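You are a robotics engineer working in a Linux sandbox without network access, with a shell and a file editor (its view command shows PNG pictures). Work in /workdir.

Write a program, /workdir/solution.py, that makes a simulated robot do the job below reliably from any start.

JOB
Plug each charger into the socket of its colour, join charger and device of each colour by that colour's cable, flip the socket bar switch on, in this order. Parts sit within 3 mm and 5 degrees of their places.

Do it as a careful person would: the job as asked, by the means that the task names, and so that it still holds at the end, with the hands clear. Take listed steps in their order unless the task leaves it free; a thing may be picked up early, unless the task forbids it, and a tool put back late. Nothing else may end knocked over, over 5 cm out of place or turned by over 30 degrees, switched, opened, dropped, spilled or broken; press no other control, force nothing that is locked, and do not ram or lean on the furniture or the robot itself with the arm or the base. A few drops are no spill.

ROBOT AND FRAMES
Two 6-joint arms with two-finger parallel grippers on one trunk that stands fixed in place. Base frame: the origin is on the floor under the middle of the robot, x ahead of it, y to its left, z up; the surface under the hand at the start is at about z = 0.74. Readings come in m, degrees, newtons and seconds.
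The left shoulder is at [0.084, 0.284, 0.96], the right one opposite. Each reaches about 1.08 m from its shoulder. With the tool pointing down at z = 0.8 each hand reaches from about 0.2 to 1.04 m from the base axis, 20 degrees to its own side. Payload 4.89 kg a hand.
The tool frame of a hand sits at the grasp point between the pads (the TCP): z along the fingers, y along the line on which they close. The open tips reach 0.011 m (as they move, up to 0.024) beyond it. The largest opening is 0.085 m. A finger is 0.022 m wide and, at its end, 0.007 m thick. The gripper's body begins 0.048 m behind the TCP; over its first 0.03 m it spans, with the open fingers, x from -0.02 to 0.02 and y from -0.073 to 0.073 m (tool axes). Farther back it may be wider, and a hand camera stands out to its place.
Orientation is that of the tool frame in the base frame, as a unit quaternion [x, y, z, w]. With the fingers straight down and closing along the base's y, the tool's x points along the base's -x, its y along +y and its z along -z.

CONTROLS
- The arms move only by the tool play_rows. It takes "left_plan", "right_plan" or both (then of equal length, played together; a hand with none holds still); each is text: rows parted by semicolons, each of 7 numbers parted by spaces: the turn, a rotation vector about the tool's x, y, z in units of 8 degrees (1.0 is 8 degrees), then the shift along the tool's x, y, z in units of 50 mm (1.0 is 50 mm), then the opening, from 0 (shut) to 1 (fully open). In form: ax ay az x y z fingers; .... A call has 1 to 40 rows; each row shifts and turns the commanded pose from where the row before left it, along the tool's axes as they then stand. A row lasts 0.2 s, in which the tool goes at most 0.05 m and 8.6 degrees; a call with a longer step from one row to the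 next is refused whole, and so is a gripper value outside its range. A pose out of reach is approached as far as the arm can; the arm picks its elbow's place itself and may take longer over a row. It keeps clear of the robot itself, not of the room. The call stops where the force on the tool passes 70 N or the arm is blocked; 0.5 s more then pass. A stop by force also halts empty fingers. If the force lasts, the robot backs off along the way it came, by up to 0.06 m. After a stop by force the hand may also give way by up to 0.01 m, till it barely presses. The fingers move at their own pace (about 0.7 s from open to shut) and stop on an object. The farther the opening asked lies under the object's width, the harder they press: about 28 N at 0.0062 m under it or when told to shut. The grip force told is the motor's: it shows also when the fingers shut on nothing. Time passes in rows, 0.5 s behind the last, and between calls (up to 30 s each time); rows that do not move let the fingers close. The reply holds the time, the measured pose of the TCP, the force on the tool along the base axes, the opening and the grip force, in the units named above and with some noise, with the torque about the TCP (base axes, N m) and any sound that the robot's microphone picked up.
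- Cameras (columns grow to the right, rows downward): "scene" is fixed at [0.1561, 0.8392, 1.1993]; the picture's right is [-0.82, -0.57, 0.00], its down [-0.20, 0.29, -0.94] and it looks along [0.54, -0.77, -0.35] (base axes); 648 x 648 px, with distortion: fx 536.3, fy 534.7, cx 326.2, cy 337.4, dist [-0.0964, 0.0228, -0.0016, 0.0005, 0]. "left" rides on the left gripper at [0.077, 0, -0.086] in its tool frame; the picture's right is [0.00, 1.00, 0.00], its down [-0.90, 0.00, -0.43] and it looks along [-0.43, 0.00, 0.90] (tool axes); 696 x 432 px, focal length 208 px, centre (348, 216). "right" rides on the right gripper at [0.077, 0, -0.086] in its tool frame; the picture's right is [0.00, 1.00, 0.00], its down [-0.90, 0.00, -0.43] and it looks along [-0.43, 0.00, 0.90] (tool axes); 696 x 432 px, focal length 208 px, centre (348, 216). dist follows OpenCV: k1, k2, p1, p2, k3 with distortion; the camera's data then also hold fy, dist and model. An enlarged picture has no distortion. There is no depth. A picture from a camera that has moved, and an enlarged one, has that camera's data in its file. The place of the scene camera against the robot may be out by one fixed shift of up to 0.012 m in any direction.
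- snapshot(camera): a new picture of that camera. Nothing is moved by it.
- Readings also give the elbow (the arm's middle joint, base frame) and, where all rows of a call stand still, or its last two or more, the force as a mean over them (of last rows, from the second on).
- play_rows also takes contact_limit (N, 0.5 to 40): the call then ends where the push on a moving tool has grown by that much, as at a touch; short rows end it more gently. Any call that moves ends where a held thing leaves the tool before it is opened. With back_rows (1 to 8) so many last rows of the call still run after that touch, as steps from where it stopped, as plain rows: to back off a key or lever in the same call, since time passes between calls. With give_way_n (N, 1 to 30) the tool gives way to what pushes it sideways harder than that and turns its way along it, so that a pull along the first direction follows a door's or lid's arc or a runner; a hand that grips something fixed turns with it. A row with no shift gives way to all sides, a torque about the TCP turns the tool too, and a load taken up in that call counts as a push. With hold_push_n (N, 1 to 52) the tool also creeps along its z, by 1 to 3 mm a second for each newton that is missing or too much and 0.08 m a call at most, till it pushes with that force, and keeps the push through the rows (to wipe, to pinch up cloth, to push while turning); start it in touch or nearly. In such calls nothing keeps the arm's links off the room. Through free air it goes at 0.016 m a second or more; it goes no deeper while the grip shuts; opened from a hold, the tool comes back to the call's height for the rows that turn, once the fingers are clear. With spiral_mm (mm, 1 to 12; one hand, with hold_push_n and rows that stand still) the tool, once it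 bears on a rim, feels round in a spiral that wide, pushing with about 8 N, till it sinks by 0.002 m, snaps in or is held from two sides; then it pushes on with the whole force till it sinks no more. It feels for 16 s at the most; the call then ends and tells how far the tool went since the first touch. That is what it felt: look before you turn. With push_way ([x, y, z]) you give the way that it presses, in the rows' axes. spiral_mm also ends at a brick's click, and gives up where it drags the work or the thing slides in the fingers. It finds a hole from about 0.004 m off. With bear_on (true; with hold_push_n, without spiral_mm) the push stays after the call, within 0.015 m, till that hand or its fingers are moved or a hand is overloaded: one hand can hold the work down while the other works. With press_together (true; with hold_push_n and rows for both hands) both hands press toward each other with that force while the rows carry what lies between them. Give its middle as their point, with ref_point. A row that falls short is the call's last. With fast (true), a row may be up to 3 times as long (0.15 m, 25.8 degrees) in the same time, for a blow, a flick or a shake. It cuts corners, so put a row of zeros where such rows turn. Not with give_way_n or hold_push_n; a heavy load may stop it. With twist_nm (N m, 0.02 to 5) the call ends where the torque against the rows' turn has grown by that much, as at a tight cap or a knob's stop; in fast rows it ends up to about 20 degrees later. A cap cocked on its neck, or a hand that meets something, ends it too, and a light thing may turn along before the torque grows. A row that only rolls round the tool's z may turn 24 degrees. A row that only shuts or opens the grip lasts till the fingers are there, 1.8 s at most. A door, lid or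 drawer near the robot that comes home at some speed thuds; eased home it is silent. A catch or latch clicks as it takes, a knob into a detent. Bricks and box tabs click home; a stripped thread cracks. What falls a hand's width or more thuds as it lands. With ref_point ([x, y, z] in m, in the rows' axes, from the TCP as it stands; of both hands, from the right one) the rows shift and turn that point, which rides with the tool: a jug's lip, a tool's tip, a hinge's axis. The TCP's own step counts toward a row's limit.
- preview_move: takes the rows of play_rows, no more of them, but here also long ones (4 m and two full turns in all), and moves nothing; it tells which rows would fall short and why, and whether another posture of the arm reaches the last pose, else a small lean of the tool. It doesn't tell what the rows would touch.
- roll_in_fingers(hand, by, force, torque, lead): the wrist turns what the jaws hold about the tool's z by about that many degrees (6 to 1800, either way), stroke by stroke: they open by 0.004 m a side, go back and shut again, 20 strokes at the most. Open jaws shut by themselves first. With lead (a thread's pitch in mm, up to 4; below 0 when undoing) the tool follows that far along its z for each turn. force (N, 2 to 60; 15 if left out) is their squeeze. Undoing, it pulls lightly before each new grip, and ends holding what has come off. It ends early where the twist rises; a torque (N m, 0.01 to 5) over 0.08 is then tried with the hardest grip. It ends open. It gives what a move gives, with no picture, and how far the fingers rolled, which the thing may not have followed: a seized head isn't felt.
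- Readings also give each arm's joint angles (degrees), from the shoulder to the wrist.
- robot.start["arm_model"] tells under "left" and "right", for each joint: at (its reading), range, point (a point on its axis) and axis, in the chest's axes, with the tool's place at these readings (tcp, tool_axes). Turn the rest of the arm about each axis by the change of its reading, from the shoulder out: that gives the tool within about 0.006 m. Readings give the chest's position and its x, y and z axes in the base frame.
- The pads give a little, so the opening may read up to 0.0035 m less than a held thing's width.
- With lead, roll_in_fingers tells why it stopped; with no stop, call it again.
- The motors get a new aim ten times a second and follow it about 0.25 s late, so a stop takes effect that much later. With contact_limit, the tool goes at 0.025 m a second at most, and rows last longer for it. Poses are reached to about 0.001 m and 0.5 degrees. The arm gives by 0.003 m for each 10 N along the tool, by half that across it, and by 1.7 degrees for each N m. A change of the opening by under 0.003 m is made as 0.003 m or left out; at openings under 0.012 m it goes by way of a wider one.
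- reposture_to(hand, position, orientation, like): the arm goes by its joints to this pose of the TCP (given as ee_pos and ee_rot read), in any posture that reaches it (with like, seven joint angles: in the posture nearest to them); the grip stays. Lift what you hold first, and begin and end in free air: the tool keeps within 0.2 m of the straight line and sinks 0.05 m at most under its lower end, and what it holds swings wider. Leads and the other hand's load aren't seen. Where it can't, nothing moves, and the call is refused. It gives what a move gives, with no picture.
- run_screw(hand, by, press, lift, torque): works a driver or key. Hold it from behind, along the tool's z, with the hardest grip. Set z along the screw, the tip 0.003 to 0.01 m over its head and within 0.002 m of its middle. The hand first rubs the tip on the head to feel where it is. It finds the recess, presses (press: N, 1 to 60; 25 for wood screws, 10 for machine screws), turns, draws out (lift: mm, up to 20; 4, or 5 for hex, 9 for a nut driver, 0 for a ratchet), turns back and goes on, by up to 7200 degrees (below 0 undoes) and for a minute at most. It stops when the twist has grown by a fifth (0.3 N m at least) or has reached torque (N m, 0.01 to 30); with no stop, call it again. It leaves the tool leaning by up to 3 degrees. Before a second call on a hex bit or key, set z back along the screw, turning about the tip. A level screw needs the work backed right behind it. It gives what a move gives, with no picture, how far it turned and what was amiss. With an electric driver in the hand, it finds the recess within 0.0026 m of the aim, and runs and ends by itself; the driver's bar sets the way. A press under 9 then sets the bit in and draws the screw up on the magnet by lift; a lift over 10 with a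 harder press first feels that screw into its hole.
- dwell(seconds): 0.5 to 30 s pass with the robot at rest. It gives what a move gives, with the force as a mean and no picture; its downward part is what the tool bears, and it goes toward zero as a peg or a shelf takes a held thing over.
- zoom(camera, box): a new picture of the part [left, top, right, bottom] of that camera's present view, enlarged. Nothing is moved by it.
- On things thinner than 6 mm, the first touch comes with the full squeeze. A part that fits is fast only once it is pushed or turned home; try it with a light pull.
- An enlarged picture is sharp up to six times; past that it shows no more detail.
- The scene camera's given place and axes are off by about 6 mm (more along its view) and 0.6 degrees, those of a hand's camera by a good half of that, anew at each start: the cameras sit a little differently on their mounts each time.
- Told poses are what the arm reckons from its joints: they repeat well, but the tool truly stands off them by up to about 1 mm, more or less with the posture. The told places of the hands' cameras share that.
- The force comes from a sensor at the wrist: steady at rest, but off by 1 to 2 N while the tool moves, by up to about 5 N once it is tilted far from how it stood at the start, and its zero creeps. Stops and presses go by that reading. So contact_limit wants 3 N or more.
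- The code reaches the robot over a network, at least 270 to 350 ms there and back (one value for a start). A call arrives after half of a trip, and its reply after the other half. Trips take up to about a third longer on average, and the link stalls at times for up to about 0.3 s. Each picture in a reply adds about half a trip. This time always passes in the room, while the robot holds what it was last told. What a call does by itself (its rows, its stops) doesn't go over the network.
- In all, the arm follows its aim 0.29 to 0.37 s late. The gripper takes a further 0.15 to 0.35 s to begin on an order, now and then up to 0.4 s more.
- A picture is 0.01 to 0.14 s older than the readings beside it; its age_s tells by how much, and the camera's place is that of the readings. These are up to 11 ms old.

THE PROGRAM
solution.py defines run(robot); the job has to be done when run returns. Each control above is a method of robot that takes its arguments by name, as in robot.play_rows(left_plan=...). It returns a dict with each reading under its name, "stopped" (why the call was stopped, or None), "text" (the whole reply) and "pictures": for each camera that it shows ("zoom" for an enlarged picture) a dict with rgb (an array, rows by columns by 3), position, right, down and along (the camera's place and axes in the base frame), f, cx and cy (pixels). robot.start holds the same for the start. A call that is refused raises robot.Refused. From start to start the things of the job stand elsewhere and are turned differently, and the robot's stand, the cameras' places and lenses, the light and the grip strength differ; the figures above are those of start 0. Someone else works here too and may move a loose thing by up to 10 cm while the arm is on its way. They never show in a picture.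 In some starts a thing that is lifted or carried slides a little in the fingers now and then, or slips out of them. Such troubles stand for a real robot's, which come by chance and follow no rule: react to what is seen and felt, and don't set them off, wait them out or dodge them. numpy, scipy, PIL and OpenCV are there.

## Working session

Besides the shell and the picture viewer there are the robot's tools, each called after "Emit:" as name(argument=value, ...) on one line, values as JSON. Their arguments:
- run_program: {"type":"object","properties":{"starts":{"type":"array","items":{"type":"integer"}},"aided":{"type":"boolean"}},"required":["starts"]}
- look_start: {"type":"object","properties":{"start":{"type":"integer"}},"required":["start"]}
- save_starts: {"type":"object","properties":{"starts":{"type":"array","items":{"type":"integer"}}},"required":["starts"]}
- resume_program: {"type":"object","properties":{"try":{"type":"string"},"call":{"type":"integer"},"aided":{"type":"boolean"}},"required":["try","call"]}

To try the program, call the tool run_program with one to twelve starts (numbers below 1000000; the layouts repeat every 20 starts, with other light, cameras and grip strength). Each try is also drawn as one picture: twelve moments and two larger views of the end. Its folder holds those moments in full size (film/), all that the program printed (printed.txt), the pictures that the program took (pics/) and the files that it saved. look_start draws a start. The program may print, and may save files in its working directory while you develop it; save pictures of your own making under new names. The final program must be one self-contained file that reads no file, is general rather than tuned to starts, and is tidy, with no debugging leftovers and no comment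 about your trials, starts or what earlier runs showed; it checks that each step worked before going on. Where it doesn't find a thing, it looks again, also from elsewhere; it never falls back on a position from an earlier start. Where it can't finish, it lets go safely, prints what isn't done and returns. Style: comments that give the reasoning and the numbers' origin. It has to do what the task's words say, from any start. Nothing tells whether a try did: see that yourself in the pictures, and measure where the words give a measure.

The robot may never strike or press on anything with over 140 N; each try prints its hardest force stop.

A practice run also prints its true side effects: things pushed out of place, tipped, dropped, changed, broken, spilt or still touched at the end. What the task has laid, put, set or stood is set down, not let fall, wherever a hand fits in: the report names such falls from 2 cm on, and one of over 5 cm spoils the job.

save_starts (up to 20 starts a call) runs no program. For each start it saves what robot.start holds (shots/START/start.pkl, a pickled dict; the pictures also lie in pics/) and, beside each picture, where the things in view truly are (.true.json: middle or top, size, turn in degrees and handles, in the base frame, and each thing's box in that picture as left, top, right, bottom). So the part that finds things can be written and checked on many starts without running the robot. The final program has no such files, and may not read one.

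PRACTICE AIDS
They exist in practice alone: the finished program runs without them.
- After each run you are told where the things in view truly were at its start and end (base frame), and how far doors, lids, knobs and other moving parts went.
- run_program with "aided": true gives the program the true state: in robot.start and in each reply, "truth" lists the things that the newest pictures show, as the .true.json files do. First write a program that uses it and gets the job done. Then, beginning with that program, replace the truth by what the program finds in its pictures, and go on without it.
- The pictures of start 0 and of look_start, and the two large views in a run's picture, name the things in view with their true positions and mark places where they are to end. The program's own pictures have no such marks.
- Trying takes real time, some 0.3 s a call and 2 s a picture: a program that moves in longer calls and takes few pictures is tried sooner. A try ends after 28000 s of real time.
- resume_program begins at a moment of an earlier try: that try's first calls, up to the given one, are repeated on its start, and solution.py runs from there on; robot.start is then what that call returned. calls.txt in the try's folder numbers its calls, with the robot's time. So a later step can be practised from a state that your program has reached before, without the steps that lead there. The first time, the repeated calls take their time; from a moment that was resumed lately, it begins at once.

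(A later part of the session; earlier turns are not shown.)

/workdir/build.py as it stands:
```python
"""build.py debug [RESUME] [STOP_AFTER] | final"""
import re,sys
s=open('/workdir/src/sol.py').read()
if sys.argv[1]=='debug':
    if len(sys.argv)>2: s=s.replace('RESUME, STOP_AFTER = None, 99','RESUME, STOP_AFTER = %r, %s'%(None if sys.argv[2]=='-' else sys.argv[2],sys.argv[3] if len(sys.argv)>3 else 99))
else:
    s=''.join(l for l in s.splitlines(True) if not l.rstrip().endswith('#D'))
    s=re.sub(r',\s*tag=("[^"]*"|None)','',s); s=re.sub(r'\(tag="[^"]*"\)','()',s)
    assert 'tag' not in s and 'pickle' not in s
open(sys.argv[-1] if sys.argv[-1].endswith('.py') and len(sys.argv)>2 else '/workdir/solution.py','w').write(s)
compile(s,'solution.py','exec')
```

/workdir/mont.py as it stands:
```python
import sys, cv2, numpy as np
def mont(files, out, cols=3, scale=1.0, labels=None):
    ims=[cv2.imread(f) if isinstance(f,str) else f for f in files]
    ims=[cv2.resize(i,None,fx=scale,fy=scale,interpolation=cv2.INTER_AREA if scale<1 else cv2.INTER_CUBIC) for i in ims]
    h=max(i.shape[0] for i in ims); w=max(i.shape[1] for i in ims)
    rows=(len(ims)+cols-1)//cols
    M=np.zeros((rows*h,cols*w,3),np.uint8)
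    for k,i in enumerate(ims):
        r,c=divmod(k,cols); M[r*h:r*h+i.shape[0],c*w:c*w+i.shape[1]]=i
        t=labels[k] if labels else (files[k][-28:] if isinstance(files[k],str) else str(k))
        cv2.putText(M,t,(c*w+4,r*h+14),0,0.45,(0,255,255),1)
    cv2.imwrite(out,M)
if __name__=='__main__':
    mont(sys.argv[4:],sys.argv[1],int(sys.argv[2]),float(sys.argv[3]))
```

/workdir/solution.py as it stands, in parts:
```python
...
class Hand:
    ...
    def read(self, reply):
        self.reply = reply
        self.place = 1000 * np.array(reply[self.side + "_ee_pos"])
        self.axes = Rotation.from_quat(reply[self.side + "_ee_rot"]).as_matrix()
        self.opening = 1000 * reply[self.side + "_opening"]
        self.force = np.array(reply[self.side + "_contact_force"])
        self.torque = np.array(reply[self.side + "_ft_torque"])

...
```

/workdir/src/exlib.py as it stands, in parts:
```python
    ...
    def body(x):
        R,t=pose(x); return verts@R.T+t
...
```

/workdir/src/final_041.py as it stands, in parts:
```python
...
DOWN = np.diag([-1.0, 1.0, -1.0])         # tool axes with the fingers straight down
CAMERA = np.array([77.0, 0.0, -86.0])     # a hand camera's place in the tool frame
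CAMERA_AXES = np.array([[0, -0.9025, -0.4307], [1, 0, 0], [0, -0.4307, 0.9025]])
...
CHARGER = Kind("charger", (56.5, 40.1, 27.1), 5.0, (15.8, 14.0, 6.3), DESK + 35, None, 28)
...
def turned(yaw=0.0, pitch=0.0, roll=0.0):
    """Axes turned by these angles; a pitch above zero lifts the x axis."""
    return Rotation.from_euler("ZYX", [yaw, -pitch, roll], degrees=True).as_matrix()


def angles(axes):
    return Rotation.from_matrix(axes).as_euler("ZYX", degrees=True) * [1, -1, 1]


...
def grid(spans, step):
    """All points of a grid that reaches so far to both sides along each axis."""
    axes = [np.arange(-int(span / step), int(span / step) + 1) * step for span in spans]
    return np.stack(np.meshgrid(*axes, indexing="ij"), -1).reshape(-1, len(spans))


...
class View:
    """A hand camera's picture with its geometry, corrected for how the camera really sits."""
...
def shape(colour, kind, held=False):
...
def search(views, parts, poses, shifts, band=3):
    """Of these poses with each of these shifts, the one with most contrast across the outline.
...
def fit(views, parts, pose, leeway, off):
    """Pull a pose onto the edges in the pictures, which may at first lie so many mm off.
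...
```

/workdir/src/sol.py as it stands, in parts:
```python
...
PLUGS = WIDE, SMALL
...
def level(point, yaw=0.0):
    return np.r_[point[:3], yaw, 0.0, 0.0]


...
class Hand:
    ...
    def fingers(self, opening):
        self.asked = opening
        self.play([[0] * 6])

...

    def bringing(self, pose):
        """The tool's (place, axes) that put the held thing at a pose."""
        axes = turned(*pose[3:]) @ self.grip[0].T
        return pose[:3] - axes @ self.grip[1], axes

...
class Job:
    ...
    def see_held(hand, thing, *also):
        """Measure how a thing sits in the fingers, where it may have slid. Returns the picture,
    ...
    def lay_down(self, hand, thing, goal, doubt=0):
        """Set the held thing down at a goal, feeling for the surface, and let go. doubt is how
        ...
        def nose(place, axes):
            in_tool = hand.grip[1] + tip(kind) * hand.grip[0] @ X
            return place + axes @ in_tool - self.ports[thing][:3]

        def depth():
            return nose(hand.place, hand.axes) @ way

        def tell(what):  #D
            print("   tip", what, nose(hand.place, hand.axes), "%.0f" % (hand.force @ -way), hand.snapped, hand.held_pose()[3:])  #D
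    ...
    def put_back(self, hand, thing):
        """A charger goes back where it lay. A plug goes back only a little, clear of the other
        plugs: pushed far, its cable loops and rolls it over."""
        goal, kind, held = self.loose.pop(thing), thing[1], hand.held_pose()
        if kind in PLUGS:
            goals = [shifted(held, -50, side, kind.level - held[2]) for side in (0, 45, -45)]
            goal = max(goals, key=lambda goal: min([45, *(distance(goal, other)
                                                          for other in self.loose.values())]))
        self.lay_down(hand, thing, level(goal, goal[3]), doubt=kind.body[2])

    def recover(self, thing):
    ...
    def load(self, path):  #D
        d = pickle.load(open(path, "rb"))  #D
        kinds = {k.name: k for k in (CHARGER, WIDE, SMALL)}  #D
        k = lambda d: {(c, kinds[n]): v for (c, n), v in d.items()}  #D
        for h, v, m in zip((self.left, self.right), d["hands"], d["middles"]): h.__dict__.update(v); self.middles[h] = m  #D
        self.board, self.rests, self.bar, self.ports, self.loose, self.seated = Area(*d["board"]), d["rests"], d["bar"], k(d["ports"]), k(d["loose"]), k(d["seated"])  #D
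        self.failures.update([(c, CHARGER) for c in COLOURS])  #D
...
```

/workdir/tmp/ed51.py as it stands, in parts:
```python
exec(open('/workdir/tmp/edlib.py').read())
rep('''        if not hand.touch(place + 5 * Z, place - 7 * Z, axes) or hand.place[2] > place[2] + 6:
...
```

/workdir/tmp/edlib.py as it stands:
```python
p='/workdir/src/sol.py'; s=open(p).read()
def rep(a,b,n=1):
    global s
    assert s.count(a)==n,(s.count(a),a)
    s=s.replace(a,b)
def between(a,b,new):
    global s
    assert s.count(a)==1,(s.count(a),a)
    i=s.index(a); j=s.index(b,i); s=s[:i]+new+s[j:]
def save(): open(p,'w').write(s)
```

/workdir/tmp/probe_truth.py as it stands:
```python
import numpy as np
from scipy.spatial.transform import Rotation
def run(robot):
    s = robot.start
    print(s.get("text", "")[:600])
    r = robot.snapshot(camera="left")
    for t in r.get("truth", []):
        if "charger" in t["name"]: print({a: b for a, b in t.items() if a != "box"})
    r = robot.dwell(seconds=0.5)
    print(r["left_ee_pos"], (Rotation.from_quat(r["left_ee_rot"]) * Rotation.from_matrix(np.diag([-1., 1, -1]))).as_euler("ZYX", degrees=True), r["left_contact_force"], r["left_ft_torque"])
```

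```bash
cd /workdir && sed -e 's/if "charger" in t\["name"\]/if "green charger" in t["name"]/' tmp/probe_truth.py > solution.py; python3 - <<'E'
import glob,re,numpy as np
print(open('runs/029_start101/printed.txt').read()[:5000])
E
```

```text
middles [715.5 189. ] [ 694.5 -129.5]
   mount [-0.4 -0.5  0.9  6.4  2.7 -4.8] [-0.1  0.5 -0.6] [225  77  17  35  29  61  98]
board Area(pose=array([785.4, -86.8, 768. ,  -2.1,   0. ,   0. ]), half=array([ 92.3, 195.5])) [715.7  60.3 778.   -2.1   0.    0. ] [ 704.5 -227.6  778.    -2.1    0.     0. ] [ 709.3 -131.8  778.    -2.1    0.     0. ] [712.6 -35.7 778.   -2.1   0.    0. ] 6243
loose rw[613 144 748  90] yw[ 613 -226  748   89] pw[ 529 -227  748   90] rs[653 143 748  90] ys[ 653 -226  748   90] gs[569 143 748  90] ps[ 569 -227  748   90]
   mount [ 2.3  2.3  3.8 -3.2  0.6  1.6] [ 1.1  1.5 -0.7] [121  63  42  39  43  56  62]
loose rw[613 142 748  89] yw[ 613 -226  748   89] pw[ 529 -227  748   90] rs[653 142 748  90] ys[ 653 -226  748   90] gs[569 142 748  90] ps[ 569 -227  748   90] rc[659 333 778  -9] yc[565 346 781  -9] gc[647 256 775  -8] pc[553 268 780  -9] gw[529 142 749  90]
   fit 20 port [813.5 182.9 781.1  -0.    0.    0. ] 0.75
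   fit 22 port [813.5 259.  781.3  -0.    0.    0. ] 1.00
   fit 24 port [813.8 334.8 781.2  -0.    0.   -0. ] 0.92
   fit 26 port [813.6 410.9 781.5  -0.    0.    0. ] 1.00
loose rw[613 142 748  90] yw[ 613 -226  748   89] pw[ 529 -227  748   90] rs[653 142 748  90] ys[ 653 -226  748   90] gs[569 142 748  90] ps[ 569 -227  748   90] rc[659 333 778  -9] yc[565 346 782  -9] gc[647 256 775  -9] pc[553 268 781  -9] gw[529 142 749  90]
===== red charger 0 left t 95.8
   fit 29 lying [659.8 333.7 775.3  -8.6   0.3   1.7] 0.95
   l t 108.3 [660.4 334.1 788. ] [-8.4  0.  -0.1] F [-0.3  0.2  1.1] o 58.3 {'contact_limit': 8} []
   closed 40.0 [660.4 334.  788.2] [-8.4  0.  -0.1]
   carry [659.9 334.1 704.6 411. ] 799.55
   believed [704.6 411.  799.6  -0.2  -0.   -0.1]
   fit 30 held [705.3 410.8 798.6  -0.3   0.8  -0.1] 1.00
   held [ 0.  -0.3  0.  -0.1  0.8  0. ] 1.00
   l t 118.2 [750.7 411.6 796.1] [ 0.3 -0.9  0. ] F [-0.2 -0.2  0.2] o 40.0 {'contact_limit': 8} []
   believed [760.5 411.4 780.9   0.   -0.1   0.1]
   fit 31 held [761.2 411.6 780.3   0.2  -0.1   0.1] 1.00
   held [ 0.3  0.2  0.   0.2 -0.1  0. ] 1.00
   l t 124.4 [771.4 411.1 794.1] [ 0.3 -0.8  0.1] F [-0.7  0.1  1.3] o 40.0 {'contact_limit': 4} ["stopped in row 8 (left hand): the force on the tool changed by as much as was asked; the commanded pose now lies on the row's line, as far along as the tool got"]
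   tip t [ 1.4  0.3 -0.3] 1 False [ 0.2 -0.   0.2]
   l t 126.4 [771.9 411.2 794.7] [ 0.2 -1.   0. ] F [-7.7  0.   2.9] o 40.0 {'hold_push_n': 9} []
   tip l [1.9 0.3 0.1] 8 False [ 0.1 -0.3  0.1]
   l t 130.1 [778.8 410.9 794.4] [ 0.3 -0.6 -0.1] F [ 0.7 -0.3  0.1] o 40.0 {'hold_push_n': 9, 'spiral_mm': 2} ['the left tool went since the first touch: [0.0067, -0.0001, -0.0003]', 'stopped in row 2 (left hand): it sank and bears again, or is held from two sides; the commanded pose is now the measured one']
   tip s [8.9 0.1 0.2] -1 False [ 0.2  0.2 -0. ]
   l t 133.3 [787.2 411.  794. ] [ 0.1 -1.5 -0.1] F [-26.4   0.5   3.8] o 40.0 {'hold_push_n': 28} ['heard: snap']
   tip p [17.1 -0.  -0.9] 26 True [-0.1 -0.7 -0. ]
loose rw[613 141 748  90] yw[ 613 -226  748   89] pw[ 529 -227  748   90] rs[653 141 748  90] ys[ 653 -226  748   90] gs[569 142 748  90] ps[ 569 -227  748   90] yc[565 346 781  -9] gc[648 256 775  -8] pc[553 268 781  -9] gw[529 142 749  90]
===== green charger 0 left t 141.8
   fit 34 lying [647.4 254.8 776.1  -8.7  -0.    0.7] 0.96
   l t 154.2 [648.5 254.9 788.4] [-8.7  0.1  0.2] F [0.1 0.2 0.6] o 58.3 {'contact_limit': 8} []
   closed 40.0 [648.5 254.9 788.6] [-8.7  0.2  0.1]
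   carry [647.4 255.1 704.5 259.1] 799.55
   believed [705.8 258.9 798.4  -0.1   0.6  -0. ]
   fit 35 held [706.3 258.6 797.2  -0.1   1.7  -0. ] 0.97
   held [-0.5 -0.3  0.  -0.1  1.1  0. ] 0.97
   l t 163.9 [751.7 259.4 794.7] [-0.1 -1.   0.2] F [-0.3  0.2  0. ] o 40.0 {'contact_limit': 8} []
   believed [760.9 258.7 780.8  -0.3  -0.1   0.1]
   fit 36 held [762.  259.  779.2  -0.2   0.    0.1] 1.00
   held [0.  0.4 0.  0.1 0.1 0. ] 1.00
   l t 169.9 [771.2 258.8 793.1] [-0.1 -0.9  0.2] F [-1.  -0.1 -0.3] o 40.0 {'contact_limit': 4} ["stopped in row 6 (left hand): the force on the tool changed by as much as was asked; the commanded pose now lies on the row's line, as far along as the tool got"]
   tip t [-0.1 -0.1 -0.7] 1 False [-0.1  0.   0.1]
   l t 171.9 [771.3 258.7 793.3] [-0.1 -1.   0.2] F [-8.8  0.1  1.3] o 40.0 {'hold_push_n': 9} []
   tip l [ 0.  -0.1 -0.6] 9 False [-0.1 -0.1  0.1]
   l t 186.3 [781.8 259.6 796.6] [-0.7 -1.8 -0.1] F [-1.4  0.5 -0.4] o 40.0 {'hold_push_n': 9, 'spiral_mm': 2} ['the left tool went since the first touch: [0.0107, 0.001, 0.003]', 'stopped in row 2 (left hand): it sank and bears again, or is held from two sides; the commanded pose is now the measured one']
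   tip s [10.3  0.3  2.1] 1 False [-0.6 -0.9 -0.3]
   l t 189.6 [787.2 259.2 796. ] [-0.3 -2.5 -0. ] F [-27.8   2.8   6.3] o 40.0 {'hold_push_n': 28} ['heard: snap']
   tip p [15.6  0.1  1. ] 28 True [-0.3 -1.6 -0.1]
loose rw[613 
```

Emit:
resume_program(try="041_start4402", call=70, aided=true)

```text
start 4402: the program ran to its end; ended at 115 s after 2 calls; force stops 0; side effects: charger green is still touched; picture: runs/043_start4402/film.png
truly, at the start (base frame, m): red charger middle [0.752, 0.306, 0.775], turned -179.0 degrees; green charger middle [0.754, 0.226, 0.775], turned -179.0 degrees; yellow charger middle [0.657, 0.303, 0.775], turned -179.0 degrees; purple charger middle [0.659, 0.223, 0.775], turned -179.0 degrees; red cable middle [0.684, -0.07, 0.746]; red wide plug middle [0.664, 0.094, 0.748], turned 91.0 degrees; red small plug middle [0.704, 0.093, 0.748], turned 88.0 degrees; green cable middle [0.6, -0.07, 0.746]; green wide plug middle [0.58, 0.094, 0.748], turned 91.0 degrees; green small plug middle [0.62, 0.093, 0.748], turned 87.0 degrees; yellow cable middle [0.684, -0.44, 0.746]; yellow wide plug middle [0.664, -0.276, 0.748], turned 91.0 degrees; yellow small plug middle [0.704, -0.277, 0.748], turned 89.0 degrees; purple cable middle [0.6, -0.44, 0.746]; purple wide plug middle [0.58, -0.276, 0.748], turned 91.0 degrees; purple small plug middle [0.62, -0.277, 0.748], turned 89.0 degrees
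truly, at the end (base frame, m): red charger middle [0.752, 0.305, 0.775], turned -178.0 degrees; green charger middle [0.829, 0.21, 0.762], turned 179.0 degrees; yellow charger middle [0.657, 0.303, 0.775], turned -178.0 degrees; purple charger middle [0.659, 0.223, 0.775], turned -178.0 degrees; red cable middle [0.684, -0.07, 0.746]; red wide plug middle [0.664, 0.094, 0.748], turned 91.0 degrees; red small plug middle [0.704, 0.093, 0.748], turned 88.0 degrees; green cable middle [0.6, -0.07, 0.746]; green wide plug middle [0.58, 0.094, 0.748], turned 91.0 degrees; green small plug middle [0.62, 0.093, 0.748], turned 87.0 degrees; yellow cable middle [0.684, -0.44, 0.746]; yellow wide plug middle [0.664, -0.276, 0.748], turned 91.0 degrees; yellow small plug middle [0.704, -0.277, 0.748], turned 89.0 degrees; purple cable middle [0.6, -0.44, 0.746]; purple wide plug middle [0.58, -0.276, 0.748], turned 91.0 degrees; purple small plug middle [0.62, -0.277, 0.748], turned 89.0 degrees
t: 113.2
left_ee_pos: [0.8188, 0.2099, 0.7948]
left_ee_rot: [-0.003, 1.0, 0.003, -0.015]
left_contact_force: [-1.2, 0.1, -0.2]
left_ft_torque: [-0.04, -0.18, -0.02]
left_opening: 0.0401
left_finger_force: 30.3
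left_joint angles: [5.7, 52.2, 0.0, 65.3, 115.8, 90.2, 6.0]
left_elbow: [0.3931, 0.3802, 1.2211]
right_ee_pos: [0.3298, -0.4193, 1.0107]
right_ee_rot: [-0.001, 1.0, -0.001, -0.001]
right_contact_force: [-0.2, -0.5, -0.8]
right_ft_torque: [0.07, -0.02, 0.01]
right_opening: 0.0851
right_finger_force: 0.0
right_joint angles: [-29.5, -36.7, 0.0, 133.8, 96.9, 90.1, -29.6]
right_elbow: [-0.158
{'name': 'green charger', 'centre': [0.829, 0.21, 0.762], 'size': [0.027, 0.04, 0.072], 'yaw': 179.0, 'tilt': 62, 'foot_top_z': [0.732, 0.791]}
[0.8188, 0.2099, 0.7949] [0.34900551 1.71768201 0.34900551] [-0.9, 0.1, -0.3] [-0.01, -0.15, -0.03]
```

Emit:
resume_program(try="041_start4402", call=72, aided=true)

```text
start 4402: the program ran to its end; ended at 120 s after 2 calls; force stops 0; side effects: charger green is still touched; picture: runs/044_start4402/film.png
truly, at the start (base frame, m): red charger middle [0.752, 0.306, 0.775], turned -179.0 degrees; green charger middle [0.754, 0.226, 0.775], turned -179.0 degrees; yellow charger middle [0.657, 0.303, 0.775], turned -179.0 degrees; purple charger middle [0.659, 0.223, 0.775], turned -179.0 degrees; red cable middle [0.684, -0.07, 0.746]; red wide plug middle [0.664, 0.094, 0.748], turned 91.0 degrees; red small plug middle [0.704, 0.093, 0.748], turned 88.0 degrees; green cable middle [0.6, -0.07, 0.746]; green wide plug middle [0.58, 0.094, 0.748], turned 91.0 degrees; green small plug middle [0.62, 0.093, 0.748], turned 87.0 degrees; yellow cable middle [0.684, -0.44, 0.746]; yellow wide plug middle [0.664, -0.276, 0.748], turned 91.0 degrees; yellow small plug middle [0.704, -0.277, 0.748], turned 89.0 degrees; purple cable middle [0.6, -0.44, 0.746]; purple wide plug middle [0.58, -0.276, 0.748], turned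 91.0 degrees; purple small plug middle [0.62, -0.277, 0.748], turned 89.0 degrees
truly, at the end (base frame, m): red charger middle [0.752, 0.305, 0.775], turned -178.0 degrees; green charger middle [0.832, 0.211, 0.762], turned 179.0 degrees; yellow charger middle [0.657, 0.303, 0.775], turned -178.0 degrees; purple charger middle [0.659, 0.223, 0.775], turned -178.0 degrees; red cable middle [0.684, -0.07, 0.746]; red wide plug middle [0.664, 0.094, 0.748], turned 91.0 degrees; red small plug middle [0.704, 0.093, 0.748], turned 88.0 degrees; green cable middle [0.6, -0.07, 0.746]; green wide plug middle [0.58, 0.094, 0.748], turned 91.0 degrees; green small plug middle [0.62, 0.093, 0.748], turned 87.0 degrees; yellow cable middle [0.684, -0.44, 0.746]; yellow wide plug middle [0.664, -0.276, 0.748], turned 91.0 degrees; yellow small plug middle [0.704, -0.277, 0.748], turned 89.0 degrees; purple cable middle [0.6, -0.44, 0.746]; purple wide plug middle [0.58, -0.276, 0.748], turned 91.0 degrees; purple small plug middle [0.62, -0.277, 0.748], turned 89.0 degrees
t: 117.5
left_ee_pos: [0.8219, 0.2102, 0.7953]
left_ee_rot: [-0.002, 1.0, 0.003, -0.021]
left_contact_force: [-11.6, 1.3, 4.2]
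left_mean force: [-8.38, 0.84, 2.18]
left_ft_torque: [0.01, 0.04, -0.02]
left_opening: 0.0401
left_finger_force: 31.0
left_joint angles: [5.7, 52.9, 0.0, 63.7, 114.2, 90.2, 5.9]
left_elbow: [0.396, 0.3791, 1.2171]
right_ee_pos: [0.3296, -0.4194, 1.0106]
right_ee_rot: [-0.001, 1.0, -0.001, -0.001]
right_contact_force: [-0.2, -0.2, -0.5]
right_mean force: [-0.11, -0.33, -0.53]
right_ft_torque: [0.04, -0.01, -0.01]
right_opening: 0.0851
right_finger_force: 0.0
right_joint
{'name': 'green charger', 'centre': [0.832, 0.211, 0.762], 'size': [0.027, 0.04, 0.072], 'yaw': 179.0, 'tilt': 61, 'foot_top_z': [0.733, 0.792]}
[0.8219, 0.2102, 0.7953] [0.3507861  2.29045271 0.3507861 ] [-11.6, 0.9, 3.5] [0.07, 0.03, -0.02]
```

Emit:
resume_program(try="041_start4402", call=73, aided=true)

```text
start 4402: the program ran to its end; ended at 137 s after 2 calls; force stops 0; side effects: charger green is still touched; picture: runs/045_start4402/film.png
truly, at the start (base frame, m): red charger middle [0.752, 0.306, 0.775], turned -179.0 degrees; green charger middle [0.754, 0.226, 0.775], turned -179.0 degrees; yellow charger middle [0.657, 0.303, 0.775], turned -179.0 degrees; purple charger middle [0.659, 0.223, 0.775], turned -179.0 degrees; red cable middle [0.684, -0.07, 0.746]; red wide plug middle [0.664, 0.094, 0.748], turned 91.0 degrees; red small plug middle [0.704, 0.093, 0.748], turned 88.0 degrees; green cable middle [0.6, -0.07, 0.746]; green wide plug middle [0.58, 0.094, 0.748], turned 91.0 degrees; green small plug middle [0.62, 0.093, 0.748], turned 87.0 degrees; yellow cable middle [0.684, -0.44, 0.746]; yellow wide plug middle [0.664, -0.276, 0.748], turned 91.0 degrees; yellow small plug middle [0.704, -0.277, 0.748], turned 89.0 degrees; purple cable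 middle [0.6, -0.44, 0.746]; purple wide plug middle [0.58, -0.276, 0.748], turned 91.0 degrees; purple small plug middle [0.62, -0.277, 0.748], turned 89.0 degrees
truly, at the end (base frame, m): red charger middle [0.752, 0.305, 0.775], turned -178.0 degrees; green charger middle [0.834, 0.208, 0.763], turned -178.0 degrees; yellow charger middle [0.657, 0.303, 0.775], turned -178.0 degrees; purple charger middle [0.659, 0.223, 0.775], turned -178.0 degrees; red cable middle [0.684, -0.07, 0.746]; red wide plug middle [0.664, 0.094, 0.748], turned 91.0 degrees; red small plug middle [0.704, 0.093, 0.748], turned 88.0 degrees; green cable middle [0.6, -0.07, 0.746]; green wide plug middle [0.58, 0.094, 0.748], turned 91.0 degrees; green small plug middle [0.62, 0.093, 0.748], turned 87.0 degrees; yellow cable middle [0.684, -0.44, 0.746]; yellow wide plug middle [0.664, -0.276, 0.748], turned 91.0 degrees; yellow small plug middle [0.704, -0.277, 0.748], turned 89.0 degrees; purple cable middle [0.6, -0.44, 0.746]; purple wide plug middle [0.58, -0.276, 0.748], turned 91.0 degrees; purple small plug middle [0.62, -0.277, 0.748], turned 89.0 degrees
t: 134.6
left_ee_pos: [0.8272, 0.209, 0.798]
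left_ee_rot: [0.0, 0.999, -0.016, -0.029]
left_contact_force: [-9.6, -0.2, -1.0]
left_mean force: [-8.97, 0.78, 1.22]
left_ft_torque: [0.07, 0.29, 0.01]
left_opening: 0.0401
left_finger_force: 31.0
left_joint angles: [5.0, 53.5, 0.0, 61.8, 112.2, 88.0, 5.0]
left_elbow: [0.4, 0.3831, 1.2131]
right_ee_pos: [0.3298, -0.4194, 1.0105]
right_ee_rot: [-0.001, 1.0, -0.001, -0.001]
right_contact_force: [-0.3, -0.5, -0.4]
right_mean force: [-0.17, -0.26, -0.46]
right_ft_torque: [0.07, -0.04, 0.0]
right_opening: 0.0851
right_finger_force: 0.0
right_joint angle
{'name': 'green charger', 'centre': [0.834, 0.208, 0.763], 'size': [0.027, 0.04, 0.072], 'yaw': -178.0, 'tilt': 54, 'foot_top_z': [0.731, 0.796]}
[0.8272, 0.209, 0.7981] [-0.05146706  3.21011115 -1.83658549] [-9.7, -0.2, -0.9] [0.06, 0.26, 0.03]
```

```bash
cd /workdir && cp src/final_041.py solution.py && md5sum solution.py
```

```text
c89e1927d951f083ab54deba2de8ac3a  solution.py
```

```bash
cd /workdir && python3 - <<'E'
import glob,re,numpy as np
S=[]
for f in sorted(glob.glob('runs/02[3-9]_start*/printed.txt')+glob.glob('runs/03[0-2]_start*/printed.txt')):
    cur=None
    for l in open(f):
        if l.startswith('====='): cur=l.split()[2]
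        if l.startswith('   held') and cur=='charger':
            v=np.array(re.findall(r'-?\d+\.?\d*',l),float); S.append((v[-1],f[5:18],v[:-1]))
s=np.array([x[0] for x in S]); print(len(s),np.percentile(s,[0,1,2,5,10,50]))
for x in sorted(S,key=lambda x:x[0])[:25]: print(x)
E
grep -n "def see_held" -A40 src/sol.py; grep -n "def insert" -A72 src/sol.py
```

```text
582 [0.75   0.8281 0.86   0.89   0.91   0.96  ]
(np.float64(0.75), '024_start55/p', array([11.9, -0.8, -8.6, -0.4, -4.8,  0. ]))
(np.float64(0.76), '023_start33/p', array([ 0.6, -0.6,  0. , -0.5,  6.9,  0. ]))
(np.float64(0.79), '023_start33/p', array([ 0.5, -1. ,  0. , -0.2,  6.8,  0. ]))
(np.float64(0.79), '024_start55/p', array([ 0. ,  0.3,  0. , -0.1, -0. ,  0. ]))
(np.float64(0.81), '023_start33/p', array([ 0.1, -1. ,  0. , -0.6,  4.2,  0. ]))
(np.float64(0.82), '027_start61/p', array([-0.5, -0.3,  0. ,  0.4,  1.3,  0. ]))
(np.float64(0.83), '023_start33/p', array([ 1.3, -0.9,  0. , -0.4,  5.9,  0. ]))
(np.float64(0.83), '024_start42/p', array([-0. , -0.2,  0. ,  0.5, -0.3,  0. ]))
(np.float64(0.83), '024_start42/p', array([ 0.1,  0.1,  0. ,  0.5, -3.7,  0. ]))
(np.float64(0.83), '024_start48/p', array([-0.6, -0.1,  0. , -0. ,  2.1,  0. ]))
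(np.float64(0.84), '028_start87/p', array([-0.4,  0.5,  0. ,  0.4,  1.8,  0. ]))
(np.float64(0.86), '031_start61/p', array([-0.1, -0.5,  0. ,  0.2,  1.5,  0. ]))
(np.float64(0.86), '032_start87/p', array([-0.2,  0.4,  0. ,  0.9,  2.2,  0. ]))
(np.float64(0.87), '024_start55/p', array([-0.5, -0.2,  0. ,  0.3, -0.2,  0. ]))
(np.float64(0.87), '024_start55/p', array([ 1.1, -0.6,  0. ,  0.6,  0.3,  0. ]))
(np.float64(0.87), '027_start61/p', array([ 0. , -0.4,  0. ,  0.3,  0.2,  0. ]))
(np.float64(0.87), '028_start53/p', array([ 0.7,  0.2,  0. ,  0.1, -0.8,  0. ]))
(np.float64(0.87), '028_start88/p', array([-0.4, -0.3,  0. , -0.2,  0.8,  0. ]))
(np.float64(0.87), '029_start105/', array([ 0. ,  0.2,  0. , -0.6,  1. ,  0. ]))
(np.float64(0.87), '029_start110/', array([ 0.1, -0.2,  0. , -0.1, -0.4,  0. ]))
(np.float64(0.87), '031_start87/p', array([-0.4, -0. ,  0. ,  0.7,  2. ,  0. ]))
(np.float64(0.87), '032_start42/p', array([-0.6,  0.1,  0. ,  0.3,  1. ,  0. ]))
(np.float64(0.87), '032_start74/p', array([-0.9,  0.2,  0. , -0.5,  0.8,  0. ]))
(np.float64(0.88), '028_start74/p', array([-0.6,  0.8,  0. , -0.3,  0.6,  0. ]))
(np.float64(0.88), '029_start101/', array([-0.8, -0.2,  0. , -0. , -0.7,  0. ]))
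1105:    def see_held(hand, thing, *also):
1106-        """Measure how a thing sits in the fingers, where it may have slid. Returns the picture,
1107-        which also shows the points given."""
1108-        pose, kind = hand.held_pose(), thing[1]
1109-        parts, play = shape(*thing, held=True), 0.6 * kind.body[2]
1110-        frame = placed([*corners(np.divide(kind.body, 2) + [play, 0, 0]), (tip(kind) + 5) * X],
1111-                       pose)
1112-        view = hand.look(np.vstack([frame, frame - play * Z, *also]), tag="held")
1113-        print("   believed", pose)  #D
1114-
1115-        # One picture tells the height by the size alone: a charger's to a mm or two, a plug's
1116-        # not at all. Short of a charger's plain slide, the grasp knows better.
1117-        def best_fit(sinks, pitches):
1118-            poses = [pose + [0, 0, -sink, 0, pitch, 0] for sink in sinks for pitch in pitches]
1119-            slides = grid((play + 1, 0, 0), play / 16) @ turned(pose[3]).T
1120-            return fit([view], parts, search([view], parts, poses, slides, band=6),
1121-                       [3, 1, 3, 1, 4, 0] if kind is CHARGER else [3, 1, 0, 1, 1.5, 0], 2, tag="held")
1122-
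1123-        found, support = best_fit([0], [0])
1124-        if support < (0.72 if kind is CHARGER else 0.55):
1125-            slid = best_fit(np.linspace(0, 1.2 * play, 9) if kind is CHARGER else [0],
1126-                            range(-30, 31, 5))
1127-            found, support = slid if slid[1] > support + 0.1 else (found, support)
1128-        if abs(found[2] - pose[2]) < 3:
1129-            found[:3] += (found[:3] - view.eye) * (pose[2] - found[2]) / (found[2] - view.eye[2])
1130-        print("   held", found - pose, "%.2f" % support)  #D
1131-        if support > 0.5:
1132-            hand.regard_as_held(found)
1133-        # To make up for more than 18 degrees, the gripper would lean into the bar or the devices.
1134-        if support <= 0.5 or abs(angles(DOWN @ hand.grip[0])[1]) > 18:
1135-            raise Trouble(f"the {name(thing)} does not sit in the fingers as it should")
1136-        return view
1137-
1138-    def tall_things(self, but):
1139-        chargers = [pose for thing, pose in {**self.loose, **self.seated}.items()
1140-                    if thing[1] is CHARGER and thing != but]
1141-        return [self.board, *(Area(pose, np.divide(CHARGER.body[:2], 2)) for pose in chargers)]
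1142-
1143-    def carry(self, hand, thing, goal, spare=0):
1144-        """Bring the held thing over a goal: low and round the tall things, else over them."""
1145-        start, kind = hand.held_pose(), thing[1]
1277:    def insert(self, hand, thing):
1278-        """Push the held thing home. Where it stands on the face instead, that tells how far along
1279-        the line of sight it really is, and the next go is aimed the better for it."""
1280-        kind, stood = thing[1], None
1281-        way, home = turned(self.ports[thing][3])[:, 0], kind.nose[0]
1282-
1283-        def before(gap):
1284-            return hand.bringing(shifted(self.ports[thing], -tip(kind) - gap))
1285-
1286-        def nose(place, axes):
1287-            in_tool = hand.grip[1] + tip(kind) * hand.grip[0] @ X
1288-            return place + axes @ in_tool - self.ports[thing][:3]
1289-
1290-        def depth():
1291-            return nose(hand.place, hand.axes) @ way
1292-
1293-        def tell(what):  #D
1294-            print("   tip", what, nose(hand.place, hand.axes), "%.0f" % (hand.force @ -way), hand.snapped, hand.held_pose()[3:])  #D
1295-#D
1296-        def entered():
1297-            return depth() > max(met + 0.8, home / 5)
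1298-
1299-        for turn in range(6):
1300-            # A stop by force ends the other hand's press, too.
1301-            bearing = hand.reply[self.other(hand).side + "_contact_force"][2]
1302-            if kind is SMALL and stood and bearing < 15:
1303-                raise Trouble("the other hand no longer bears on the board")
1304-            sight = self.take_aim(hand, thing)
1305-            if stood and nose(*stood) @ way < 5:
1306-                print("   face at %.1f" % (nose(*stood) @ way))  #D
1307-                pose = hand.held_pose()
1308-                pose[:3] -= max(nose(*stood) @ way, -5) * sight / (sight @ way)
1309-                hand.regard_as_held(pose)
1310-            hand.go(before(2.5), step=5)
1311-            hand.snapped = False
1312-            hand.touch(before(2.5)[0], *before(-6), 4)
1313-            met = depth()
1314-            tell("t")  #D
1315-            if met > -3:                  # else it has slid in the fingers, and is far off
1316-                hand.press(way, 9, 1.0)
1317-                tell("l")  #D
1318-                # Feeling round drags what a plug goes into, so there it waits for the second go.
1319-                if not entered() and (turn > 0 or kind is CHARGER):
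1320-                    hand.press(way, 9, 0.4, spiral_mm=2 if turn < 3 else 4)
1321-                    tell("s")  #D
1322-                # A device gives a mm or two in its bay, so there only the full push tells.
1323-                if entered() or kind is SMALL:
1324-                    hand.press(way, kind.push, 2.2)
1325-                    tell("p")  #D
1326-                # Deeper than home with no snap, it is sliding in the fingers or shoving the board.
1327-                if (entered() and depth() < (home - 1 if hand.snapped else home + 2.5)
1328-                        and not hand.reply["stopped"]):
1329-                    hand.press(way, 1.3 * kind.push, 1.6)
1330-                    tell("p")  #D
1331-            stood = hand.place, hand.axes
1332-            if hand.snapped:
1333-                # What a plug has dragged off the line by more than a mm is taken back.
1334-                aside = nose(*stood) - depth() * way
1335-                dragged = aside * (1 - 1 / max(np.linalg.norm(aside), 1)) * (kind in PLUGS)
1336-                hand.go((hand.place - dragged, hand.axes), step=3, free=False)
1337-                return
1338-            hand.go(stood, (hand.place - way * (max(depth(), 0) + 3), hand.axes), before(9), step=5)
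1339-        raise Trouble(f"the {name(thing)} does not go in")
1340-
1341-    def plug_in(self, thing):
1342-        (colour, kind), turn = thing, self.failures[thing]
1343-        hand, holder = self.plugger(thing), self.other(self.plugger(thing))
1344-        print("=====", name(thing), turn, hand.side, "t", max(hand.reply["t"], holder.reply["t"]))  #D
1345-        if kind is SMALL and turn > 0:    # the board may have moved; if it's hidden, the port tells
1346-            with suppress(Trouble):
1347-                self.retry(self.survey_board, 2)
1348-        holder.park()
1349-        if kind in PLUGS:
```

```bash
cd /workdir && cat > tmp/held4402.py <<'E'
import sys,json,cv2,numpy as np,importlib.util
sp=importlib.util.spec_from_file_location('s','/workdir/src/final_041.py'); s=importlib.util.module_from_spec(sp); sp.loader.exec_module(s)
globals().update(vars(s))
np.set_printoptions(precision=1,suppress=True)
def view(n,d='runs/041_start4402/pics/'):
    p=json.load(open(d+n+'_zoom.json')); p['rgb']=cv2.imread(d+n+'_zoom.png')[...,::-1].copy()
    v=View(p,np.zeros(3),np.zeros(6),np.ones(3))
    axes=v.axes@CAMERA_AXES.T; return v,v.eye-axes@CAMERA,axes
parts=shape('green',CHARGER,True); play=.6*27.1
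grip=(DOWN.T,np.array([0,0,13.]))
for n in '082','087','096','105':
    v,place,axes=view(n)
    pose=np.r_[place+axes@grip[1],angles(axes@grip[0])]
    def best_fit(sinks,pitches):
        poses=[pose+[0,0,-k,0,p,0] for k in sinks for p in pitches]
        slides=grid((play+1,0,0),play/16)@turned(pose[3]).T
        return fit([v],parts,search([v],parts,poses,slides,band=6),[3,1,3,1,4,0],2)
    a=best_fit([0],[0]); b=best_fit(np.linspace(0,1.2*play,9),range(-30,31,5))
    print(n,place,angles(axes@DOWN),'plain',a[0]-pose,round(a[1],2),'slid',b[0]-pose,round(b[1],2))
    if n in('082','087'): grip=axes.T@turned(*a[0][3:]),axes.T@(a[0][:3]-place)
E
python3 tmp/held4402.py
```

```text
082 [755.5 207.9 811.5] [-0.1  0.2  0. ] plain [ 7.1  0.3 -3.6  0.2 13.5  0. ] 0.63 slid [ 3.   0.3 -8.7 -0.1  2.1  0. ] 0.95
087 [811.8 208.9 792.9] [ 0.3 -1.7  0.3] plain [ -4.3  -0.   -4.9  -0.1 -11.2   0. ] 0.93 slid [ -4.3  -0.   -4.9  -0.1 -11.3   0. ] 0.92
096 [814.5 206.1 794.4] [-0.3 -0.3 -0.7] plain [-0.8 -0.  -4.7 -0.3 -7.6  0. ] 0.53 slid [ -0.4  -0.   -7.5  -0.5 -15.8   0. ] 0.79
105 [806.  209.  801.6] [ 0.4 13.9  0.1] plain [-5.6 -0.2  5.3 -0.3  8.8  0. ] 0.43 slid [ -2.9  -0.   -1.4  -0.2 -26.5   0. ] 0.5
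```

```bash
cd /workdir && cat >> tmp/held4402.py <<'E'
print('-- second pick as reference')
grip=(DOWN.T,np.array([0,0,13.]))
for n in '149','154','082','087','096','105':
    v,place,axes=view(n)
    pose=np.r_[place+axes@grip[1],angles(axes@grip[0])]
    a=best_fit([0],[0]); b=best_fit(np.linspace(0,1.2*play,9),range(-30,31,5))
    print(n,place,angles(axes@DOWN),'plain',a[0]-pose,round(a[1],2),'slid',b[0]-pose,round(b[1],2))
    if n=='149':
        a=max(a,b,key=lambda q:q[1]); grip=axes.T@turned(*a[0][3:]),axes.T@(a[0][:3]-place)
E
python3 tmp/held4402.py | tail -7; R=runs/041_start4402/pics; python3 mont.py tmp/re.png 2 1 $R/082_zoom.png $R/149_zoom.png $R/087_zoom.png $R/154_zoom.png
```

```text
-- second pick as reference
149 [756.1 208.2 811.4] [-0.2  0.1 -0.1] plain [ 6.4  0.2 -3.5  0.2 13.   0. ] 0.62 slid [ 2.3  0.2 -8.2  0.   1.7  0. ] 0.95
154 [812.2 208.8 793.8] [-0.2 -1.   0.3] plain [-0.1 -0.1 -0.  -0.   0.6  0. ] 0.92 slid [-0.1 -0.1 -0.  -0.   0.6  0. ] 0.92
082 [755.5 207.9 811.5] [-0.1  0.2  0. ] plain [ 0.7  0.  -0.5 -0.1  0.3  0. ] 0.95 slid [ 0.7  0.  -0.5 -0.1  0.3  0. ] 0.95
087 [811.8 208.9 792.9] [ 0.3 -1.7  0.3] plain [ 0.6  0.  -0.5 -0.   0.4  0. ] 0.92 slid [ 0.6  0.  -0.4 -0.   0.4  0. ] 0.92
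096 [814.5 206.1 794.4] [-0.3 -0.3 -0.7] plain [-0.9 -0.  -3.4 -0.3 -0.6  0. ] 0.49 slid [  0.3  -0.   -8.   -0.5 -15.2   0. ] 0.79
105 [806.  209.  801.6] [ 0.4 13.9  0.1] plain [-4.9 -0.2  5.  -0.3  9.3  0. ] 0.43 slid [ -2.3  -0.   -1.7  -0.3 -26.    0. ] 0.5
```

View /workdir/tmp/re.png

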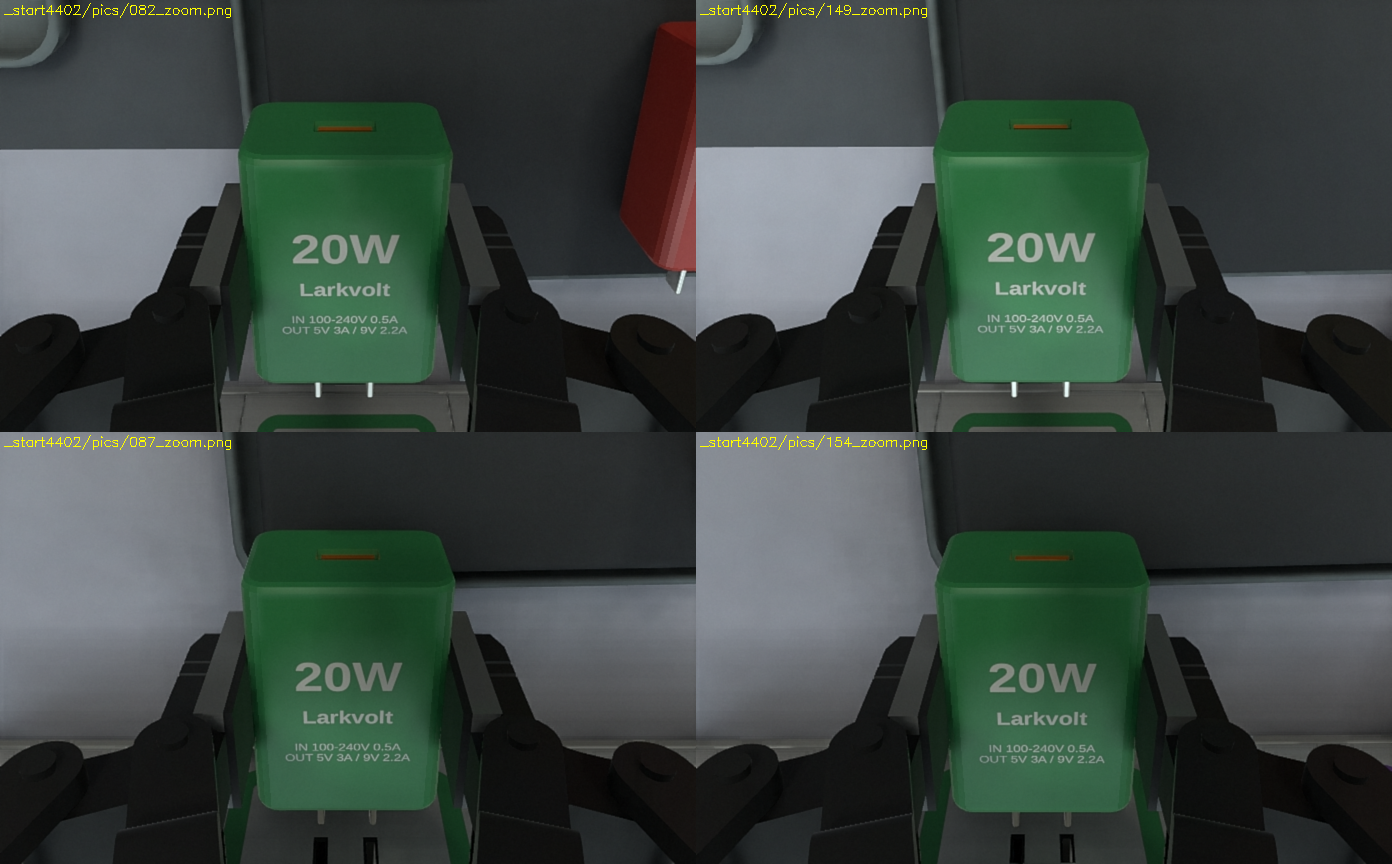

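```bash
cd /workdir && cat >> tmp/held4402.py <<'E'
import time
print('-- wider')
for n in '096','105':
    v,place,axes=view(n)
    pose=np.r_[place+axes@grip[1],angles(axes@grip[0])]
    for lim in 30,45,60:
        t=time.time(); b=best_fit(np.linspace(0,1.2*play,9),range(-lim,lim+1,5)); print(n,lim,b[0]-pose,round(b[1],2),round(time.time()-t,1))
    for p in range(-55,-5,5):
        b=best_fit(np.linspace(0,1.2*play,9),[p]); print('    ',p,b[0]-pose,round(b[1],2))
E
python3 tmp/held4402.py | sed -n '/wider/,$p'
```

```text
-- wider
096 30 [  0.3  -0.   -8.   -0.5 -15.2   0. ] 0.79 0.5
096 45 [ -0.7  -0.2 -15.7  -0.7 -35.2   0. ] 0.92 0.7
096 60 [ -0.7  -0.2 -15.7  -0.7 -35.2   0. ] 0.92 1.2
     -55 [ -4.8  -0.2 -19.8  -0.7 -52.    0. ] 0.79
     -50 [ -4.7  -0.2 -19.8  -0.7 -52.    0. ] 0.79
     -45 [ -2.1  -0.2 -17.7  -0.8 -42.7   0. ] 0.89
     -40 [ -0.7  -0.2 -15.6  -0.7 -35.3   0. ] 0.93
     -35 [ -0.7  -0.2 -15.7  -0.7 -35.2   0. ] 0.92
     -30 [ -0.6  -0.2 -15.8  -0.6 -35.2   0. ] 0.91
     -25 [ -0.6  -0.2 -15.7  -0.6 -35.2   0. ] 0.92
     -20 [  0.2  -0.   -7.9  -0.5 -15.4   0. ] 0.79
     -15 [  0.2  -0.   -7.9  -0.5 -15.3   0. ] 0.79
     -10 [  0.3  -0.   -8.   -0.5 -15.2   0. ] 0.79
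105 30 [ -2.3  -0.   -1.7  -0.3 -26.    0. ] 0.5 0.5
105 45 [ -3.3  -0.1  -8.   -0.2 -43.7   0. ] 0.79 0.7
105 60 [ -4.9  -0.2 -11.8  -0.2 -53.8   0. ] 0.88 0.9
     -55 [ -4.9  -0.2 -11.8  -0.2 -53.8   0. ] 0.88
     -50 [ -4.9  -0.2 -11.8  -0.2 -53.8   0. ] 0.88
     -45 [ -3.3  -0.1  -8.   -0.2 -43.8   0. ] 0.79
     -40 [ -3.3  -0.1  -8.   -0.2 -43.7   0. ] 0.79
     -35 [ -3.3  -0.1  -8.   -0.2 -43.7   0. ] 0.79
     -30 [ -3.8  -0.1  -9.9  -0.2 -48.4   0. ] 0.64
     -25 [ -2.3  -0.   -1.7  -0.3 -26.    0. ] 0.5
     -20 [ -2.5  -0.1  -0.3  -0.2 -22.4   0. ] 0.43
     -15 [ -2.5  -0.1  -0.3  -0.3 -22.4   0. ] 0.42
     -10 [ -2.6  -0.1   0.1  -0.2 -21.8   0. ] 0.45
```

```bash
cd /workdir && cp src/sol.py src/sol_041.py && cat > tmp/ed52.py <<'E'
exec(open('/workdir/tmp/edlib.py').read())
rep('''            slid = best_fit(np.linspace(0, 1.2 * play, 9) if kind is CHARGER else [0],
                            range(-30, 31, 5))
''','''            sinks, most = (np.linspace(0, 1.2 * play, 9), 45) if kind is CHARGER else ([0], 30)
            slid = best_fit(sinks, range(-most, most + 1, 5))
''')
rep('''        if support <= 0.5 or abs(angles(DOWN @ hand.grip[0])[1]) > 18:
''','''        if support <= 0.5 or abs(hand.tipping()) > 18:
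''')
rep('''    def bringing(self, pose):
''','''    def tipping(self):
        """The held thing's pitch in the fingers."""
        return angles(DOWN @ self.grip[0])[1]

    def bringing(self, pose):
''')
rep('''            met = depth()
            tell("t")  #D
            if met > -3:                  # else it has slid in the fingers, and is far off
''','''            if kind is CHARGER:           # pushed after a slide, it would lever itself out
                self.see_held(hand, thing)
            met = depth()
            tell("t")  #D
            # It has slid in the fingers if it stands 3 mm short, or farther aside than is felt round.
            if met > -3 and np.linalg.norm(aside()) < 5:
''')
rep('''        def entered():
''','''        def aside():
            return nose(hand.place, hand.axes) - depth() * way

        def entered():
''')
rep('''                aside = nose(*stood) - depth() * way
                dragged = aside * (1 - 1 / max(np.linalg.norm(aside), 1)) * (kind in PLUGS)
''','''                dragged = aside() * (1 - 1 / max(np.linalg.norm(aside()), 1)) * (kind in PLUGS)
''')
rep('''        self.lay_down(hand, thing, level(goal, goal[3]), doubt=kind.body[2])
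''','''        # Leaning by over 30 degrees to level it, the hand would bring its camera down on others.
        pitch = hand.tipping() - np.clip(hand.tipping(), -30, 30)
        self.lay_down(hand, thing, np.r_[goal[:4], pitch, 0], doubt=kind.body[2])
''')
rep("# It has slid in the fingers if it stands 3 mm short, or farther aside than is felt round.","# Standing 3 mm short, or farther aside than is felt round, it has slid in the fingers.")
save()
E
python3 tmp/ed52.py && python3 build.py final tmp/f.py && diff src/final_041.py tmp/f.py; awk 'length>100' tmp/f.py; python3 build.py debug; python3 - <<'E'
import glob,re,numpy as np
S={}
for f in sorted(glob.glob('/workdir/runs/02[3-9]_start*/printed.txt')):
    for l in open(f):
        if l.startswith('====='): cur=l.split()[2]
        if l.startswith('   tip t'):
            v=np.array(re.findall(r'-?\d+\.?\d*',l.split(']')[0]),float); S.setdefault(cur,[]).append(np.hypot(v[1],v[2]))
for k,v in S.items(): print(k,len(v),np.percentile(v,[50,90,99,100]))
E
```

```text
764a765,768
>     def tipping(self):
>         """The held thing's pitch in the fingers."""
>         return angles(DOWN @ self.grip[0])[1]
> 
1082,1083c1086,1087
<             slid = best_fit(np.linspace(0, 1.2 * play, 9) if kind is CHARGER else [0],
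<                             range(-30, 31, 5))
---
>             sinks, most = (np.linspace(0, 1.2 * play, 9), 45) if kind is CHARGER else ([0], 30)
>             slid = best_fit(sinks, range(-most, most + 1, 5))
1090c1094
<         if support <= 0.5 or abs(angles(DOWN @ hand.grip[0])[1]) > 18:
---
>         if support <= 0.5 or abs(hand.tipping()) > 18:
1246a1251,1253
>         def aside():
>             return nose(hand.place, hand.axes) - depth() * way
> 
1262a1270,1271
>             if kind is CHARGER:           # pushed after a slide, it would lever itself out
>                 self.see_held(hand, thing)
1264c1273,1274
<             if met > -3:                  # else it has slid in the fingers, and is far off
---
>             # Standing 3 mm short, or farther aside than is felt round, it has slid in the fingers.
>             if met > -3 and np.linalg.norm(aside()) < 5:
1279,1280c1289
<                 aside = nose(*stood) - depth() * way
<                 dragged = aside * (1 - 1 / max(np.linalg.norm(aside), 1)) * (kind in PLUGS)
---
>                 dragged = aside() * (1 - 1 / max(np.linalg.norm(aside()), 1)) * (kind in PLUGS)
1325c1334,1336
<         self.lay_down(hand, thing, level(goal, goal[3]), doubt=kind.body[2])
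---
>         # Leaning by over 30 degrees to level it, the hand would bring its camera down on others.
>         pitch = hand.tipping() - np.clip(hand.tipping(), -30, 30)
>         self.lay_down(hand, thing, np.r_[goal[:4], pitch, 0], doubt=kind.body[2])
charger 239 [0.4472136  0.89442719 1.20909778 1.64924225]
small 200 [0.5        1.02077981 1.34580122 1.70293864]
wide 294 [0.4472136  0.79430749 1.20888195 1.30384048]
```

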